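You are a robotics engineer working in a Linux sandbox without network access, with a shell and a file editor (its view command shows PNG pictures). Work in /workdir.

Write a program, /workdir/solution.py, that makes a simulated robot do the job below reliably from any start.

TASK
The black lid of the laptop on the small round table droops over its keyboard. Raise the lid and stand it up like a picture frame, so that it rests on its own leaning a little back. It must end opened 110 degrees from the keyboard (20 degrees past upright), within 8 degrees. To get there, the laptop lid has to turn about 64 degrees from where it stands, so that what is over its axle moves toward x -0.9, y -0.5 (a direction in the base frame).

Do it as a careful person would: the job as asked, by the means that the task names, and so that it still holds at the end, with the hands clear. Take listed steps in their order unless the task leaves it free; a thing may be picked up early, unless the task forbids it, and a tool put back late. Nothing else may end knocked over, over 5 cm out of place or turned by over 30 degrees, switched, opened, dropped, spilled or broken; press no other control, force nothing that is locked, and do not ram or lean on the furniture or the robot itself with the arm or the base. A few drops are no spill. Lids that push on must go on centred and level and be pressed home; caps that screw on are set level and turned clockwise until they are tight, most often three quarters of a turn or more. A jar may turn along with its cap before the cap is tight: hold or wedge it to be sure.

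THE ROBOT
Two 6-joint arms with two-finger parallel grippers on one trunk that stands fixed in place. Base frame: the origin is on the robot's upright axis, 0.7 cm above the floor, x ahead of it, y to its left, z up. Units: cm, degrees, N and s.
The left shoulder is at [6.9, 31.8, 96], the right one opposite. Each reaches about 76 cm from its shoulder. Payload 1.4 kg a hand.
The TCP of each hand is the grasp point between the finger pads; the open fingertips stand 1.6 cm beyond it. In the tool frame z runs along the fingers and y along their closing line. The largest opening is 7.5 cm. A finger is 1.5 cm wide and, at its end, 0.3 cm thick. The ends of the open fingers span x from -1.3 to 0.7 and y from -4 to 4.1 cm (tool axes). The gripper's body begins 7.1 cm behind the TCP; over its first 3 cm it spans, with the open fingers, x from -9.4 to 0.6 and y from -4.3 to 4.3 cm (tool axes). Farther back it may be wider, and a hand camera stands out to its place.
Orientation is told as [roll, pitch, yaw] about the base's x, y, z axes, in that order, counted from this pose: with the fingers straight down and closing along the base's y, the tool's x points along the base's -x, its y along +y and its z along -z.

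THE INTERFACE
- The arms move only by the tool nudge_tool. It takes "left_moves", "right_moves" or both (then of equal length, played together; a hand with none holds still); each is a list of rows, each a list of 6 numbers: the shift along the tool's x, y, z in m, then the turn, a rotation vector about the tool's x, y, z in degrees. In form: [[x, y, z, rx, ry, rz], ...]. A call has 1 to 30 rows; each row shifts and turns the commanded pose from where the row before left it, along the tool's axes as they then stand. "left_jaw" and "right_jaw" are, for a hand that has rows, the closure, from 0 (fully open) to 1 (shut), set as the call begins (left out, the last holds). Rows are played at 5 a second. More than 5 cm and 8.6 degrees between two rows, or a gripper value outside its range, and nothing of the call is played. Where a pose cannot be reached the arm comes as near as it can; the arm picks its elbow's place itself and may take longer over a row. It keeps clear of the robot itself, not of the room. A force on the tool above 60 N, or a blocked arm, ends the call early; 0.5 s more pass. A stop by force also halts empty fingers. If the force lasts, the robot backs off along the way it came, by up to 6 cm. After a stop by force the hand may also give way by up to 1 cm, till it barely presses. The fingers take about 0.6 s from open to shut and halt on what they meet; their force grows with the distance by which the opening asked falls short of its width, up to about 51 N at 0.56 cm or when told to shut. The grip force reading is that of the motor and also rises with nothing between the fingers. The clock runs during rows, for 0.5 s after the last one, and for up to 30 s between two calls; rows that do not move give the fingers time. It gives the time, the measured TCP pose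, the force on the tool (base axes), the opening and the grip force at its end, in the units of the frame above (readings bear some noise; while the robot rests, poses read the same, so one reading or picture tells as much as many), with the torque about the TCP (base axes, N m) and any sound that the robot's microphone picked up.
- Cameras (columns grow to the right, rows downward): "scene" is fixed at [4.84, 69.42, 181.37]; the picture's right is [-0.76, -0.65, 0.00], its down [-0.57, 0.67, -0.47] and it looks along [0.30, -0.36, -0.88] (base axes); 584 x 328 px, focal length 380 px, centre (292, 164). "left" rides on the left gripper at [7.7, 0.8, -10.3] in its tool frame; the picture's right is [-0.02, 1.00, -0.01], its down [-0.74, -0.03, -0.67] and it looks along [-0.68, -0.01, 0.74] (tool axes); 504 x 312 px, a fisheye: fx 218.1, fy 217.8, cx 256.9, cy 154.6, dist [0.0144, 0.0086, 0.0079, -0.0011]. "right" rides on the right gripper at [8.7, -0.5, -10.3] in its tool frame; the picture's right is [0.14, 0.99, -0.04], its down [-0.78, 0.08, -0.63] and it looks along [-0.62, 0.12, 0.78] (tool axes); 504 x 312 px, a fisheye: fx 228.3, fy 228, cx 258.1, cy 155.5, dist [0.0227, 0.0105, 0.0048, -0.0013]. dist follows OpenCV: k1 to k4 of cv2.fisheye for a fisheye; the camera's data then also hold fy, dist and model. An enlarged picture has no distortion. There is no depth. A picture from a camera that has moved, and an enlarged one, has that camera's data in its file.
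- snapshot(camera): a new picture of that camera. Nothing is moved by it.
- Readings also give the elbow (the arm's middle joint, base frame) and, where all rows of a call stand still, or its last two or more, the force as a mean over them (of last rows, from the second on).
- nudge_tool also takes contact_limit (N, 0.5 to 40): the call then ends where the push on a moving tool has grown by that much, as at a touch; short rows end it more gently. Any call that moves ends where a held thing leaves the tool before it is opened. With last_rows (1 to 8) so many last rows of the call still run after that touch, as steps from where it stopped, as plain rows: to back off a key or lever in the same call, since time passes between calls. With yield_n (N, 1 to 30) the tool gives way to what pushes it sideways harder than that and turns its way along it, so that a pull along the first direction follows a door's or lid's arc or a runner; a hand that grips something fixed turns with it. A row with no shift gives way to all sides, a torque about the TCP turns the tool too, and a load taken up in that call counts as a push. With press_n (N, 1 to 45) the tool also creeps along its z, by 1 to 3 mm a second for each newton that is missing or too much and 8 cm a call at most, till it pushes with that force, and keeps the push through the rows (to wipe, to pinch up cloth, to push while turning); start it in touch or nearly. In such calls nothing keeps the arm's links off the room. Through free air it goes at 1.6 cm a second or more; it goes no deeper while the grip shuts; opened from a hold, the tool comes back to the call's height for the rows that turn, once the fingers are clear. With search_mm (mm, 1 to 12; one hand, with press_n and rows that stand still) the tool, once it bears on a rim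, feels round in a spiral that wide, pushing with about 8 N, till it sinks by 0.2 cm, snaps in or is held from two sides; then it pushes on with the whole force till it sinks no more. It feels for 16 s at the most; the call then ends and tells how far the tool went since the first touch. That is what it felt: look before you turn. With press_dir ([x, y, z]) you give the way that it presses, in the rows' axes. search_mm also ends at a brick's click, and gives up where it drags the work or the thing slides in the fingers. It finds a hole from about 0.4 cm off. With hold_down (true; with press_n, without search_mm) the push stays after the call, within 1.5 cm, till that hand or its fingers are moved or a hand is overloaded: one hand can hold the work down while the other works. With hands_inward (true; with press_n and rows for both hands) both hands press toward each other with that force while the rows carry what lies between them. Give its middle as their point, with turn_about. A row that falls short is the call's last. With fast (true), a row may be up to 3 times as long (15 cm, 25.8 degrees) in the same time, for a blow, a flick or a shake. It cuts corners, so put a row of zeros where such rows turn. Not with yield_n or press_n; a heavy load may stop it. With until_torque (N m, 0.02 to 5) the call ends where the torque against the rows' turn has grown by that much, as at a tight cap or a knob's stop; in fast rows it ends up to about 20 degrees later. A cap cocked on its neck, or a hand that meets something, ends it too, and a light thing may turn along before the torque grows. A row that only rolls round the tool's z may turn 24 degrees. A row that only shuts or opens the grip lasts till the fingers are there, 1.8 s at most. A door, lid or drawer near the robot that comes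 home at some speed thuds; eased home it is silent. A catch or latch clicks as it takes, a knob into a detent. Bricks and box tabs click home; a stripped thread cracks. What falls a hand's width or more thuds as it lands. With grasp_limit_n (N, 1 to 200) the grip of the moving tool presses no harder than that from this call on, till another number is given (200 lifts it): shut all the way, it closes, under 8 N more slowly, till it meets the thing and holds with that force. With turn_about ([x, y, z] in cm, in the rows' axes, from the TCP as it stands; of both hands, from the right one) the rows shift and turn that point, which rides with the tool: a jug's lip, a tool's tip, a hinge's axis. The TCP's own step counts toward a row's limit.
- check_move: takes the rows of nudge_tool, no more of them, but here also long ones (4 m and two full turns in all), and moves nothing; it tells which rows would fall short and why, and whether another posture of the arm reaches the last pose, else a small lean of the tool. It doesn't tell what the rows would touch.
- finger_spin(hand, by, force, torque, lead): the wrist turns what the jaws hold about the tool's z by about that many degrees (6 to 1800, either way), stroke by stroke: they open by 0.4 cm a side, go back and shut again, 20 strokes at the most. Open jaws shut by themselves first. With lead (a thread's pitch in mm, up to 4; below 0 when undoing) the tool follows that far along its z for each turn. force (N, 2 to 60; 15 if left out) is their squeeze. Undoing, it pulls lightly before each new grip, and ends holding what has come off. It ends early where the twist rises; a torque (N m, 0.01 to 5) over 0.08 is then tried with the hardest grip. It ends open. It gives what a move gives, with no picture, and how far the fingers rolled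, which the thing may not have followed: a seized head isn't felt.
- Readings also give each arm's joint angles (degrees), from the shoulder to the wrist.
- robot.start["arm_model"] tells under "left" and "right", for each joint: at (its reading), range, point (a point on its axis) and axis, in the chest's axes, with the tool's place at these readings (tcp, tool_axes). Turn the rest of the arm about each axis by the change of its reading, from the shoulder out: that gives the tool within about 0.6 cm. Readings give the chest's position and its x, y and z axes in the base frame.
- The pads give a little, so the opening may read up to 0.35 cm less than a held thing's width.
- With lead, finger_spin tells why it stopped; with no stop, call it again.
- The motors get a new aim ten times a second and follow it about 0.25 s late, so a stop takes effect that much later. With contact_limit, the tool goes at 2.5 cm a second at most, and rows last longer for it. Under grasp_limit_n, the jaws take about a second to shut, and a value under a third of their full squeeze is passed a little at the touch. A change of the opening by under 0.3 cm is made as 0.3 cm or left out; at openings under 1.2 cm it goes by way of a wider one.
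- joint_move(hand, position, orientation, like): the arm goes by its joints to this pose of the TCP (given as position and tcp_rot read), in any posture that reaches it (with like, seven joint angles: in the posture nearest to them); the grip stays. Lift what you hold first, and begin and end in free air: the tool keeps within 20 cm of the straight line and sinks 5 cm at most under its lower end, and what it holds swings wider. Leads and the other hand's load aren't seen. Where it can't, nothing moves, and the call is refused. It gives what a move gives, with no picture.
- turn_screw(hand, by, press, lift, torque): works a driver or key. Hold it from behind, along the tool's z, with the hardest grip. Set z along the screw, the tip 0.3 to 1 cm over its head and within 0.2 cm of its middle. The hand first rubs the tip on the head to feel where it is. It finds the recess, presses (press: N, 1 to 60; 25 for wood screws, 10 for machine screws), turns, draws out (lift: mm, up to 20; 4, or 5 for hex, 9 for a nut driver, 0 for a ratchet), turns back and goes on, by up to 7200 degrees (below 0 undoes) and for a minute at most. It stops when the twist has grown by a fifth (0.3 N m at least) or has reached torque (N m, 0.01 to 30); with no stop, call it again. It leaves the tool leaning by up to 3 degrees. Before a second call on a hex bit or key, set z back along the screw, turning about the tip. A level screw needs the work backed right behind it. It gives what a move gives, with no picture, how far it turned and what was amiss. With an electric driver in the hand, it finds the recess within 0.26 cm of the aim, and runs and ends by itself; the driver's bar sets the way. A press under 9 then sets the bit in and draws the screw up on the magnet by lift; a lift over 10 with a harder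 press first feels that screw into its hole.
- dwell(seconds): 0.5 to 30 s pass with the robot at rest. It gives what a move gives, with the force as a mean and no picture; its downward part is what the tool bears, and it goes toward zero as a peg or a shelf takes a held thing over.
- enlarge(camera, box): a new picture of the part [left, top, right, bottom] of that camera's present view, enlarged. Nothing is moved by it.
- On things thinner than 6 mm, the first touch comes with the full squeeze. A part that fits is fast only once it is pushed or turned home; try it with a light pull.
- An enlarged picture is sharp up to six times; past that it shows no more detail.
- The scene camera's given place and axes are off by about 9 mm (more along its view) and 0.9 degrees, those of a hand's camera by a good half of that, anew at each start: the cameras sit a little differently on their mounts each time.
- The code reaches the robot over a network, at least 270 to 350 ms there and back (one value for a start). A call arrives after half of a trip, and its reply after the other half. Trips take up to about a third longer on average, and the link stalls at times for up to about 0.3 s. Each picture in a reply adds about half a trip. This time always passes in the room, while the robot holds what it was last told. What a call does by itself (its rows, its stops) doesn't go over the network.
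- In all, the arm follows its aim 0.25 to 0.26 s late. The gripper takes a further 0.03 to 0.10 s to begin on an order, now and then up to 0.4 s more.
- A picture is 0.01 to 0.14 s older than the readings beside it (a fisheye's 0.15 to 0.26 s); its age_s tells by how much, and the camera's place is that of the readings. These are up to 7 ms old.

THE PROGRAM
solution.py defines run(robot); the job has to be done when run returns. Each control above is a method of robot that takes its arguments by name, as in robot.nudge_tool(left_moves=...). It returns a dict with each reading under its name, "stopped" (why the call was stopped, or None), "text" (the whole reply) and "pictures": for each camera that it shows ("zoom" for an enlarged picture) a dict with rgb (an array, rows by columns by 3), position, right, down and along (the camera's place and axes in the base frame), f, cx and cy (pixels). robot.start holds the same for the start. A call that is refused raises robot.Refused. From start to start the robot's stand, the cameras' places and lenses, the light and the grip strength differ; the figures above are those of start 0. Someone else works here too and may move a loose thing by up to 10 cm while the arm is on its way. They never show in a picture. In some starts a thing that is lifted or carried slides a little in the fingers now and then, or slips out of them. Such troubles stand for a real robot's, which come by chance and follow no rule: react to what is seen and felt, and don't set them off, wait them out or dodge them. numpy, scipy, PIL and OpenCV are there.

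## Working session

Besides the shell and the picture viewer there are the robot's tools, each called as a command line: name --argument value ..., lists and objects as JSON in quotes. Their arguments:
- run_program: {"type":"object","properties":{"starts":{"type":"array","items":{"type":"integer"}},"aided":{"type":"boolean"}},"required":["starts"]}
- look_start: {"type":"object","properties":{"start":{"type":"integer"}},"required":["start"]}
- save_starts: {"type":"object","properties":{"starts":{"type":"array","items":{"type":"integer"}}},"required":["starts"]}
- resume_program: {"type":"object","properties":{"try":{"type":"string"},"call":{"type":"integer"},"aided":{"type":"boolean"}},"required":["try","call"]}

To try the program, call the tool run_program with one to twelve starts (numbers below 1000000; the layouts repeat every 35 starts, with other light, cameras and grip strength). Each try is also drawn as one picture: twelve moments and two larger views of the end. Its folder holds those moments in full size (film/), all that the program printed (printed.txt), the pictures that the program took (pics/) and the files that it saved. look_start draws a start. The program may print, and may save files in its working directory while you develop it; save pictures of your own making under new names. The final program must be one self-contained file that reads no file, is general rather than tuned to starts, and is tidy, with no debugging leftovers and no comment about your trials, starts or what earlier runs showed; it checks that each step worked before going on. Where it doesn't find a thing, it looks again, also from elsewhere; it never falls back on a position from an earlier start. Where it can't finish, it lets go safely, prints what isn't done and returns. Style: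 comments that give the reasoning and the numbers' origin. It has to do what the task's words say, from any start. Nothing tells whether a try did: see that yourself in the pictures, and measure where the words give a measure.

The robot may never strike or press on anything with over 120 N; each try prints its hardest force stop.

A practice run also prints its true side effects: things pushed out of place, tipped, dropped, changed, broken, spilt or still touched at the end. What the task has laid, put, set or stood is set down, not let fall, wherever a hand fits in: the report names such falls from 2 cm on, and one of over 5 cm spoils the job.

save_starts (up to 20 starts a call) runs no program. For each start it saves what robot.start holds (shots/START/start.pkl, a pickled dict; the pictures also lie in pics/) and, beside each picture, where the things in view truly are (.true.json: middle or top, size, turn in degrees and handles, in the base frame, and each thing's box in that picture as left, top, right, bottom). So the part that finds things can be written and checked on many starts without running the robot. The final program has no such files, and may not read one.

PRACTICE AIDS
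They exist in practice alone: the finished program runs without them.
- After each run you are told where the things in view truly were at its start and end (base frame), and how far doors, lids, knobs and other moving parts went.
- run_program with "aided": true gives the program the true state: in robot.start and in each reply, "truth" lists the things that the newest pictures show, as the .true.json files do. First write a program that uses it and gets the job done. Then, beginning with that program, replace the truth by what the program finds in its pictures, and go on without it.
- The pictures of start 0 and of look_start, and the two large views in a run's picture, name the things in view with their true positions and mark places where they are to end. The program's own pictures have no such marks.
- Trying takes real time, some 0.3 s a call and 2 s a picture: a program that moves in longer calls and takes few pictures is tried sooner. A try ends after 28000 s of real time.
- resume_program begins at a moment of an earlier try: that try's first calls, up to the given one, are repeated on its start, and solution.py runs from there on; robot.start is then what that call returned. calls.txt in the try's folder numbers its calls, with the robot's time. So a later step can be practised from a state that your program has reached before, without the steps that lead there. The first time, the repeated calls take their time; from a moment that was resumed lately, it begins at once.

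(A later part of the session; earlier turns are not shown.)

```bash
cd /workdir; cat sim.py; cat try1.py; cat tr.py; cat batch.py; cat st7.py lib.py geo.py
```

```text
"""Own rough model of the arms, the table and the laptop, for trying controllers offline."""
import mujoco, pickle, sys, time
from geo import *
class Refused(Exception): pass
def S(v): return ' '.join('%.5f'%x for x in np.ravel(v))
def finger(s):
    V=[]
    for z,xs,t0,t1 in [(1.6,(.7,-.6),0,.25),(0,(.7,-2),0,.55),(-2,(.7,-3.8),0,1.1),(-4,(.7,-6),0,2.),(-6.3,(.7,-9.4),0,2.8)]:
        V.append([(x,s*t,z) for x in xs for t in (t0,t1)])
    return [np.array(V[i]+V[i+1])/100 for i in range(4)]
class Sim:
    Refused=Refused
    def __init__(s,n,tau=3.,mu=.33,mut=.3,pad=.9,seed=0,err=1.,mass=1.,flex=.075,fr=1.,at=None):
        rng=np.random.default_rng(seed+1000*n)
        s.start=pickle.load(open(f'/workdir/shots/{n}/start.pkl','rb'));s.T=things(n)
        s.O,f,h,s.th0=lidframe(s.T['laptop lid']);s.A=np.c_[f,h,UP];s.flex=flex
        if at: s.O=np.r_[at[:2],s.O[2]];s.A=rot(UP,np.radians(at[2]));s.th0=at[3];s.T={}
        s.arms={k:Arm(s,k) for k in('left','right')}
        s.off={k:err*rng.normal(size=6)*[.2,.2,.3,1.5,1.5,1.5] for k in s.arms}
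        X='';ACT='';EQ=''
        ME=''.join(f'<mesh name="f{j}{i}" vertex="{S(v)}"/>' for j,sg in enumerate((1,-1)) for i,v in enumerate(finger(sg)))
        for k,a in s.arms.items():
            ct='contype="2" conaffinity="5"' if k=='left' else 'contype="4" conaffinity="3"'
            for i in range(6):
                X+=f'<body name="{k}{i}" gravcomp="1"><inertial pos="{S(a.pt[i]/100)}" mass="{[1,1,1,.5,.4,.3][i]}" diaginertia=".002 .002 .002"/><joint name="{k}{i}" pos="{S(a.pt[i]/100)}" axis="{S(a.ax[i])}" range="{S(np.radians(a.rng[i]-a.at[i]))}" armature=".05" damping="{[8,8,8,1,1,1][i]}" frictionloss="{fr*[.8,.8,.8,.08,.08,.08][i]}"/>'
                ACT+=f'<position name="{k}{i}" joint="{k}{i}" kp="{KJ[i]/(1+flex)}"/>'
                if i in(1,2): X+=f'<geom name="{k}link{i}" type="capsule" fromto="{S(a.pt[i]/100)} {S(a.pt[i+1]/100)}" size=".035" {ct}/>'
                if i==3: X+=f'<geom name="{k}link3" type="capsule" fromto="{S(a.pt[3]/100)} {S((a.tcp+a.R@[-4.5,0,-16.5])/100+(a.pt[4]-a.tcp-a.R@[-4.5,0,-16.5])/np.linalg.norm(a.pt[4]-a.tcp-a.R@[-4.5,0,-16.5])*.045)}" size=".034" {ct}/>'
            q=Rot.from_matrix(a.R).as_quat()
            X+=f'<body name="{k}tool" pos="{S(a.tcp/100)}" quat="{S(np.r_[q[3],q[:3]])}" gravcomp="1"><inertial pos="0 0 -.1" mass=".3" diaginertia=".001 .001 .001"/>'
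            X+=f'<geom name="{k}plate" type="box" pos="-.044 0 -.082" size=".05 .043 .011" {ct}/><geom name="{k}motor" type="cylinder" pos="-.045 0 -.14" size=".031 .047" {ct}/><geom name="{k}cam" type="box" pos=".09 0 -.118" size=".017 .017 .017" {ct}/><geom name="{k}brk" type="box" pos=".035 0 -.122" size=".045 .006 .004" {ct}/>'
            for j,sg in enumerate((1,-1)):
                X+=f'<body name="{k}f{j}" gravcomp="1"><inertial pos="0 0 0" mass=".1" diaginertia=".0001 .0001 .0001"/><joint name="{k}f{j}" type="slide" axis="0 {sg} 0" range="0 .0375" armature="1" damping="100"/>'+''.join(f'<geom name="{k}f{j}_{i}" type="mesh" mesh="f{j}{i}" {ct}/>' for i in range(4))+f'<geom name="{k}f{j}_p" type="box" pos="-.0015 {sg*.0006} -.004" size=".0075 .0008 .0197" friction="{pad} .002 .0001" {ct}/></body>'
            EQ+=f'<joint joint1="{k}f0" joint2="{k}f1" solref=".005 1"/>'
            ACT+=f'<position name="{k}jaw" joint="{k}f0" kp="36000" forcerange="-102 102"/>'
            X+='</body>'*7
        q=Rot.from_matrix(s.A).as_quat();Q=S(np.r_[q[3],q[:3]]);W=lambda p:S((s.O+s.A@p)/100)
        OB=''
        for nm,t in s.T.items():
            if nm in('water bottle','bottle cap'): OB+=f'<geom name="{nm}" type="cylinder" pos="{S(np.array(t["centre"])/100)}" size="{t["size"][0]/200} {t["size"][2]/200}"/>'
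            if nm in('small parts box','parts carton'): OB+=f'<geom name="{nm}" type="box" pos="{S(np.array(t["centre"])/100)}" size="{S(np.array(t["size"])/200)}" euler="0 0 {np.radians(t["yaw"])}"/>'
        xml=f'''<mujoco><compiler angle="radian"/><option timestep=".002" integrator="implicitfast" cone="elliptic" impratio="10" noslip_iterations="3"/>
<default><geom friction="{mu} .002 .0001" solref=".006 1" contype="1" conaffinity="7"/></default><asset>{ME}</asset><worldbody><light pos="0 0 3"/>
<geom name="table" type="box" pos="{W([-1,3,-3.5])}" quat="{Q}" size=".31 .29 .02" friction="{mut} .002 .0001" priority="1" rgba="1 .5 0 1"/>{OB}{X}
<body name="base" pos="{W([0,0,0])}" quat="{Q}"><freejoint name="base"/><geom name="base" type="box" pos=".115 0 -.0075" size=".114 .148 .0075" mass="{.9*mass}"/>
<body name="lid"><joint name="lid" axis="0 -1 0" range="0 2.27" frictionloss="{tau}" damping=".05" armature=".002" solreffriction=".005 1" solimpfriction=".99 .999 .001"/><geom name="lid" type="box" pos=".1115 0 .0048" size=".1115 .148 .0035" mass="{.42*mass}" rgba=".1 .1 .1 1"/></body></body>
</worldbody><equality>{EQ}</equality><actuator>{ACT}</actuator></mujoco>'''
        s.m=m=mujoco.MjModel.from_xml_string(xml);s.d=d=mujoco.MjData(m)
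        d.joint('lid').qpos[0]=np.radians(s.th0)
        s.ji={k:[m.joint(f'{k}{i}').qposadr[0] for i in range(6)] for k in s.arms}
        s.ai={k:[m.actuator(f'{k}{i}').id for i in range(6)] for k in s.arms}
        s.w={k:7.5 for k in s.arms};s.wg=dict(s.w);s.gl={k:51. for k in s.arms}
        for k in s.arms:
            d.joint(k+'f0').qpos[0]=d.joint(k+'f1').qpos[0]=.0375;d.actuator(k+'jaw').ctrl[0]=.0375
            d.qpos[s.ji[k]]=np.radians(s.off[k])
        s.tipg={m.geom(f'{k}f{j}_{i}').id:(k,pad if i=='p' else mu) for k in s.arms for j in(0,1) for i in(0,'p')}
        for g in s.tipg: m.geom_priority[g]=2
        s.hits={};s.maxtilt=0;s.maxlead=0;s.blocked=0;s.calls=0
        s.play({k:a.q for k,a in s.arms.items()},.3)
        s.start=dict(s.start);s.start['truth']=s.truth()
    def qm(s,k):
        a=s.arms[k];qt=np.degrees(s.d.qpos[s.ji[k]])+a.at-s.off[k];return qt+s.flex/(1+s.flex)*(a.q-qt)
    def play(s,goal,T):
        n=max(1,int(T/.02));q0={k:a.q.copy() for k,a in s.arms.items()}
        for i in range(n):
            for k,a in s.arms.items():
                a.q=q0[k]+(goal.get(k,q0[k])-q0[k])*(i+1)/n
                s.d.ctrl[s.ai[k]]=np.radians(a.q-a.at+s.off[k])
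                s.w[k]+=np.clip(s.wg[k]-s.w[k],-.25,.25);j=s.m.actuator(k+'jaw');s.d.ctrl[j.id]=s.w[k]/200;j.forcerange[:]=[-2*s.gl[k],2*s.gl[k]]
            mujoco.mj_step(s.m,s.d,10)
            for (g1,g2),fr in zip(s.d.contact.geom,s.d.contact.frame):
                for g in(g1,g2):
                    if g in s.tipg:
                        k,mu=s.tipg[g];s.m.geom_friction[g,0]=mu if abs(s.d.body(k+'tool').xmat[1::3]@fr[:3])>.65 else .02
        for (a,b),F in s.contacts().items(): s.hits[a,b]=max(s.hits.get((a,b),0),np.linalg.norm(F[0]))
        s.maxtilt=max(s.maxtilt,s.state()[4])
    def contacts(s):
        C={};f=np.zeros(6)
        for i in range(s.d.ncon):
            c=s.d.contact[i];a,b=s.m.geom(c.geom1).name,s.m.geom(c.geom2).name
            mujoco.mj_contactForce(s.m,s.d,i,f);F=c.frame.reshape(3,3).T@f[:3]
            if not a.startswith(('left','right')):a,b,F=b,a,-F
            if (a,b) in(('base','table'),('table','base')) or f[0]<.05:continue
            k=(a.split('_')[0],b);o=C.get(k,[np.zeros(3),np.zeros(3),0]);C[k]=[o[0]+F@s.A,o[1]+f[0]*((c.pos*100-s.O)@s.A),o[2]+f[0]]
        return {k:(v[0],v[1]/v[2]) for k,v in C.items()}
    def state(s):
        b=s.d.body('base');R=s.A.T@b.xmat.reshape(3,3);c=(b.xpos*100-s.O)@s.A+R@[11.5,0,0]-[11.5,0,0]
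        return np.degrees(s.d.joint('lid').qpos[0]),c[0],c[1],np.degrees(np.arctan2(R[1,0],R[0,0])),np.degrees(np.arccos(min(1,R[2,2])))
    def show(s): return 'th %.1f d(%.1f %.1f) yaw %.1f tilt %.1f '%s.state()+' '.join(f'{a}>{b} {F.round(0)}@{p.round(0)}' for (a,b),(F,p) in s.contacts().items())
    def truth(s):
        b=s.d.body('base');R=b.xmat.reshape(3,3)
        return [dict(name='laptop lid',axis=list(-R[:,1]),pivot=list(b.xpos*100-14.8*R[:,1]),now=s.state()[0])]
    def read(s,stopped=None):
        r=dict(time=s.d.time,stopped=stopped,pictures={},text='')
        for k,a in s.arms.items():
            q=s.qm(k);p,R,P,X=a.fk(q);Jm=np.r_[np.cross(X,(p-P)/100).T,X.T]
            W=-np.linalg.lstsq(Jm.T,KJ*np.radians(a.q-q),rcond=1e-3)[0]
            r.update({k+'_position':list(p),k+'_tcp_rot':list(Rot.from_matrix(R@R0).as_euler('xyz',degrees=True)),k+'_joint angles':list(np.insert(q,2,0)),k+'_width':round(float(s.d.joint(k+'f0').qpos[0]*200),2),k+'_contact_force':list(W[:3]),k+'_wrist_torque':list(W[3:])})
        return r
    def solve(s,a,p,R,q):
        for _ in range(8):
            p1,R1,P,X=a.fk(q);e=np.r_[p-p1,15*Rot.from_matrix(R@R1.T).as_rotvec()]
            if np.abs(e).max()<1e-3:break
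            Jm=np.r_[np.cross(X,p1-P).T,15*X.T];q=np.clip(q+np.degrees(Jm.T@np.linalg.solve(Jm@Jm.T+.05*np.eye(6),e)),a.rng[:,0],a.rng[:,1])
        return q
    def nudge_tool(s,left_moves=None,right_moves=None,left_jaw=None,right_jaw=None,grasp_limit_n=None,**kw):
        M={k:v for k,v in(('left',left_moves),('right',right_moves)) if v};s.calls+=1
        for k,j in(('left',left_jaw),('right',right_jaw)):
            if j is not None and k in M:
                if not 0<=j<=1: raise Refused('jaw')
                s.wg[k]=7.5*(1-j)
            if grasp_limit_n and k in M:s.gl[k]=min(51,grasp_limit_n)
        n=len(next(iter(M.values())));assert n<=30
        for i in range(n):
            g={}
            for k,rows in M.items():
                a=s.arms[k];x=np.array(rows[i]);assert np.linalg.norm(x[:3])<=.05 and np.linalg.norm(x[3:])<=8.6
                a.cp=a.cp+a.cR@x[:3]*100;a.cR=a.cR@Rot.from_rotvec(x[3:],degrees=True).as_matrix();g[k]=s.solve(a,a.cp,a.cR,a.q)
            s.play(g,.2)
            for k in M:
                a=s.arms[k];q=s.qm(k);lead=np.linalg.norm(a.fk(q)[0]-a.cp)+.5*np.linalg.norm(rv(a.fk(q)[1].T@a.cR));s.maxlead=max(s.maxlead,lead*(i==n-1))
                if lead>40 and i==n-1:
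                    s.blocked+=1;G={x:s.qm(x) for x in M}
                    for x in M: s.arms[x].cp,s.arms[x].cR=s.arms[x].fk(G[x])[:2]
                    s.play(G,.1);s.play({},.5);return s.read(f'stopped ({k} hand): the arm was blocked')
        s.play({},.5);return s.read()
    def dwell(s,seconds): s.play({},seconds);return s.read()
    def snapshot(s,camera):
        r=s.read();r['truth']=s.truth();return r
import re,sys,job,core
from sim import *
def one(n,verbose=False,noise=0,P={},**kw):
    core.P.update(P)
    s=Sim(n,**kw);rng=np.random.default_rng(n+kw.get('seed',0));e=rng.normal(size=5)*noise;rec={}
    def look(j,tag):
        O,f,h,th=lidframe(s.truth()[0]);return core.Laptop(O+e[:3]*[.5,.5,.4],np.degrees(np.arctan2(f[1],f[0]))+e[3],th+1.5*e[4])
    def log(j,tag,**k):
        rec.setdefault(tag,s.state())
        if verbose and re.match(verbose,tag):print(tag,' '.join('%s %.0f'%x for x in k.items()),'w%.1f|'%(j.left.width),re.sub(r'\S*>table \[.*?\]@\[.*?\]|left|ight|\.(?=[ \]])'+('' if P.get('at') else r'|@\[.*?\]'),'',s.show()).replace('  ',' ').replace('  ',' ').replace('[ ','['))
    job.LOG=log
    try: job.run(s,look);msg=''
    except core.Halted as x: msg=str(x)
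    bad={k:round(v) for k,v in s.hits.items() if k[1] not in('lid','base','table') or not k[0][-2:] in('f0','f1','te','or')}
    return f"{n} "+' '.join('%s %.2g'%(k,kw[k]) for k in('tau','pad','mut') if k in kw)+''.join(f'|{t[:3]} %.0f (%.0f %.0f) y%.0f'%rec[t][:4] for t in rec if t.startswith(('levered','Rdrew','Bdrew','drew','pulled','open','end')))+f' tilt {s.maxtilt:.0f} lead {s.maxlead:.0f} t {s.d.time:.0f} {bad or ""} {msg}'
if __name__=='__main__':
    A=sys.argv+['{}']*3
    print(one(int(A[1]),A[3],tau=float(A[2]),P=eval(A[4]),**dict(dict(err=0),**eval(A[5]))))
import sys,batch,try1
from batch import R
print(try1.one(verbose=sys.argv[2],**eval(sys.argv[1])))
import os;os.environ['OMP_NUM_THREADS']='1';os.environ['OPENBLAS_NUM_THREADS']='1'
import sys,multiprocessing as mp,try1,numpy as np
def w(a):
    try: return str({k:v for k,v in a.get('P',{}).items() if k!='nolever'} or '')+str(a.get('at',''))+' '+try1.one(**dict(dict(err=0),**a))
    except Exception as e:
        import traceback;return f'{a} EXC {traceback.format_exc()[-300:]}'
def R(n,seed,lo=.6,hi=4.8,**k):
    g=np.random.default_rng(n*100+seed);return dict(dict(n=n,seed=seed,err=1,noise=1,tau=g.uniform(lo,hi),pad=g.uniform(.4,.9),mut=g.uniform(.26,.6)),**k)
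if __name__=='__main__':
    with mp.Pool(2,maxtasksperchild=1) as p:
        for r in p.imap(w,eval(sys.argv[1])): 
            print(r.replace("'",""),flush=True)
            if "EXC" in r: break
from job import *
import geo,sys
np.set_printoptions(precision=1,suppress=True,linewidth=200)
def lap(s):
    O,f,h,th=geo.lidframe(geo.things(s)['laptop lid']);return Laptop(O,np.degrees(np.arctan2(f[1],f[0])),th)
if __name__=='__main__':
  for s in map(int,sys.argv[1:]):
    L=lap(s);a=Arm(geo.FakeRobot(s).start,'right');print(s)
    q=a.reach(L.world(SPOT),pointing(L,70,40,10),np.array([5,70,45,30,40,-25.]),lower_tip(0))
    for th in (40,46,52,58,64,70,74):
        w=np.interp(th,[46,64],[0,7.5]);q=lever_pose(a,L,th,w,SPOT,q);p,r=a.pose(q);C=L.local(p+np.array([upper_heel(w),[.7,w/2+2.8,-6.3],[-9.4,4.3,-9.3],[.6,4.3,-9.3]])@r.T);u,n=lid_axes(th);Rl=L.axes.T@r
        e=Rotation.from_matrix(Rl).as_euler('ZYZ',degrees=True)-[0,90,0]
        print(' ',th,L.local(p+r@lower_tip(w)),'n',C@n,'h',C[:,1],'r',(C@u)[[0,2]],'ypr',e.round(0),'q',q.round(0))
def lid_distance(points, angle):
    beyond = np.c_[-HALF_WIDTH - points[:, 1], SCREEN - points @ lid_axes(angle)[1]]
    return np.linalg.norm(np.maximum(beyond, 0), axis=1) + np.minimum(beyond.max(axis=1), 0)
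import numpy as np,pickle
from scipy.spatial.transform import Rotation as Rot
from scipy.optimize import least_squares
np.set_printoptions(precision=2,suppress=True,linewidth=200)
J=[0,1,3,4,5,6]
R0=np.diag([-1.,1,-1])
def rot(axis,a):
    x,y,z=axis; K=np.array([[0,-z,y],[z,0,-x],[-y,x,0]])
    return np.eye(3)+np.sin(a)*K+(1-np.cos(a))*K@K
def rpy2R(a): return Rot.from_euler('xyz',a,degrees=True).as_matrix()@R0
def rv(R): return np.degrees(Rot.from_matrix(R).as_rotvec())
class Arm:
    def __init__(s,robot,side):
        start=robot.start; s.robot=robot; s.side=side
        m=start['arm_model'][side]; c=np.array(start['chest position']); A=np.array(start['chest axes']).T
        s.at=np.array(m['at'])[J]; s.rng=np.array(m['range'])[J]
        s.pt=np.array(m['point'])[J]@A.T+c; s.ax=np.array(m['axis'])[J]@A.T
        s.ax/=np.linalg.norm(s.ax,axis=1)[:,None]
        s.tcp=A@np.array(m['tcp'])+c; s.R=Rot.from_matrix(A@np.array(m['tool_axes']).T).as_matrix()
        s.q=s.at.copy(); s.cp,s.cR=s.fk(s.q)[:2]; s.last=start
    def fk(s,q):
        R=np.eye(3);t=np.zeros(3);P=[];X=[]
        for i in range(6):
            P.append(R@s.pt[i]+t);X.append(R@s.ax[i])
            r=rot(s.ax[i],np.radians(q[i]-s.at[i]))
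            t=t+R@(s.pt[i]-r@s.pt[i]);R=R@r
        return R@s.tcp+t,R@s.R,np.array(P),np.array(X)
    def ik(s,p,R,q0,wr=0.3):
        def f(q):
            a,B=s.fk(q)[:2]; return np.r_[a-p,wr*rv(R.T@B),0.001*(q-q0)]
        lo=s.rng[:,0]+3;hi=s.rng[:,1]-3; lo[2]=22
        r=least_squares(f,np.clip(q0,lo+.1,hi-.1),bounds=(lo,hi)); return r.x,np.linalg.norm(r.fun[:3]),np.linalg.norm(r.fun[3:6])/wr
    def rows(s,qs,ds=3.,da=6.):
        rows=[];q=s.q;p,R=s.cp,s.cR
        for q1 in qs:
            n=1
            while True:
                ps=[s.fk(q+(q1-q)*k/n)[:2] for k in range(n+1)]
                if all(np.linalg.norm(a[0]-b[0])<=ds and np.linalg.norm(rv(a[1].T@b[1]))<=da for a,b in zip(ps,ps[1:])):break
                n+=1
            for p1,R1 in ps[1:]:
                rows.append([*(R.T@(p1-p)/100),*rv(R.T@R1)]);p,R=p1,R1
            q=q1
        s.q=q;s.cp,s.cR=p,R
        return [[float(v) for v in r] for r in rows]
    def go(s,qs,jaw=None,ds=3.,da=6.,**kw):
        rows=s.rows(qs,ds,da)
        for i in range(0,len(rows),30):
            a={s.side+'_moves':rows[i:i+30],**kw}
            if jaw is not None:a[s.side+'_jaw']=jaw
            r=s.last=s.robot.nudge_tool(**a)
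            if r['stopped']: print('STOPPED',r['stopped']);break
        s.report();return r
    def report(s):
        r=s.last;p=np.array(r[s.side+'_position']);R=rpy2R(r[s.side+'_tcp_rot']);q=np.array(r[s.side+'_joint angles'])[J]
        a,B=s.fk(q)[:2]
        print(f"t={r['time']:.1f} p",p,'dp',p-s.cp,'dR',rv(R@s.cR.T),'dq',q-s.q,'F',r[s.side+'_contact_force'],'w',r[s.side+'_width'],'fkerr',round(np.linalg.norm(a-p),2),round(np.linalg.norm(rv(B.T@R)),2))
def truth(r,name):
    t=r.get('truth') or []
    if isinstance(t,dict): t=t.get('things',[])
    for x in t:
        if x['name']==name:return x
def lidframe(l):
    h=-np.array(l['axis']);h/=np.linalg.norm(h); f=np.cross(h,[0,0,1]); return np.array(l['pivot'])+14.8*h,f,h,l['now']
KJ=np.array([80,80,80,10,10,10.])
def offset(a,q,pt,F,M=(0,0,0)):
    """joint offsets (deg) that make the arm at q exert force F (N) at world point pt (cm) and moment M (Nm)"""
    p,R,P,X=a.fk(q)
    tau=np.array([X[i]@(np.cross((pt-P[i])/100,F)+M) for i in range(6)])
    return np.degrees(tau/KJ)
def both(robot,goals,jaws={},ds=2.,da=4.,hold=0,**kw):
    """goals: {arm: q}; straight in joint space, played together"""
    n=1
    while True:
        P={a:[a.fk(a.q+(q-a.q)*k/n)[:2] for k in range(n+1)] for a,q in goals.items()}
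        if all(np.linalg.norm(x[0]-y[0])<=ds and np.linalg.norm(rv(x[1].T@y[1]))<=da for ps in P.values() for x,y in zip(ps,ps[1:])):break
        n+=1
    rows={}
    for a,ps in P.items():
        p,R=a.cp,a.cR;rr=[]
        for p1,R1 in ps[1:]:
            rr.append([float(v) for v in (*(R.T@(p1-p)/100),*rv(R.T@R1))]);p,R=p1,R1
        rows[a]=rr+[[0.]*6]*hold;a.cp,a.cR,a.q=p,R,goals[a]
    for i in range(0,n+hold,30):
        r=robot.nudge_tool(**{a.side+'_moves':rr[i:i+30] for a,rr in rows.items()},**{a.side+'_jaw':v for a,v in jaws.items()},**kw)
        for a in goals:a.last=r
        if r['stopped']: print('STOPPED',r['stopped']);raise SystemExit
    return r
def meas(a,r): return np.array(r[a.side+'_joint angles'])[J]
def lim(a,q,o,qm=None,mx=21.):
    p=a.fk(q if qm is None else qm)[0]
    while np.linalg.norm(a.fk(q+o)[0]-p)>mx:o=o*.97
    return q+o
from lib import *
import json
UP=np.array([0,0,1.])
class FakeRobot:
    def __init__(s,n): s.start=pickle.load(open(f'/workdir/shots/{n}/start.pkl','rb'))
def things(n):
    T={}
    for c in ['scene','left','right']:
        for t in json.load(open(f'/workdir/shots/{n}/pics/000_{c}.true.json'))['things']: T.setdefault(t['name'],t)
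    return T
def hand_balls(w):
    g=w/2;B=[]
    for s in (1,-1):
        for z,xs,t0,t1 in [(1.6,(.7,-.6),0,.25),(0,(.7,-2),0,.55),(-2,(.7,-3.8),.1,1.1),(-4,(.7,-6),.3,2.),(-6.3,(.7,-4,-9.4),.4,2.8)]:
            for x in xs:
                for t in (t0,t1): B.append((x,s*(g+t),z,0,s if z>-5 else 0))
    for x in (.6,-4.4,-9.4):
        for y in (-4.3,0,4.3):
            for z in (-7.1,-9.3): B.append((x,y,z,0,0))
    B+=[(-4.5,0,-12,3,0),(-4.5,0,-16,3.2,0),(-8.3,0,-11,1.8,0),(9,0,-11.8,1.9,0),(2,0,-12.2,.6,0),(5.5,0,-12.2,.6,0)]
    return np.array(B)
def arm_balls(a,q,HB):
    p,R,P,X=a.fk(q)
    pts=[HB[:,:3]@R.T+p];rad=[HB[:,3]]
    w5=p+R@[-4.5,0,-16.5]; e=P[4]-w5; e/=np.linalg.norm(e)
    ex=[w5+4.5*e,P[3],(P[3]+w5)/2+3*e]+[P[2]+(P[3]-P[2])*k for k in (0,.25,.5,.75)]
    return p,R,np.vstack(pts+[ex]),np.r_[HB[:,3],3.8,3.8,3.5,4.5,3.8,3.6,3.5],np.r_[HB[:,4],[0]*7]
def sbox(L,c,hs):
    d=np.abs(L-c)-hs; return np.linalg.norm(np.maximum(d,0),axis=1)+np.minimum(d.max(1),0)
def scyl(L,cx,cy,r,z0,z1):
    d=np.c_[np.hypot(L[:,0]-cx,L[:,1]-cy)-r,np.abs(L[:,2]-(z0+z1)/2)-(z1-z0)/2]; return np.linalg.norm(np.maximum(d,0),axis=1)+np.minimum(d.max(1),0)
def slid(L,th):
    t=np.radians(th);c,s=np.cos(t),np.sin(t)
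    return sbox(np.c_[L[:,0]*c+L[:,2]*s,L[:,1],-L[:,0]*s+L[:,2]*c],[11.1,0,.48],[11.2,14.8,.35])
def sbase(L): return sbox(L,[11.5,0,-.75],[11.4,14.8,.75])
def edge(th,h,r=22.25,n=0.15):
    t=np.radians(th);return np.array([r*np.cos(t)-n*np.sin(t),h,r*np.sin(t)+n*np.cos(t)])
```

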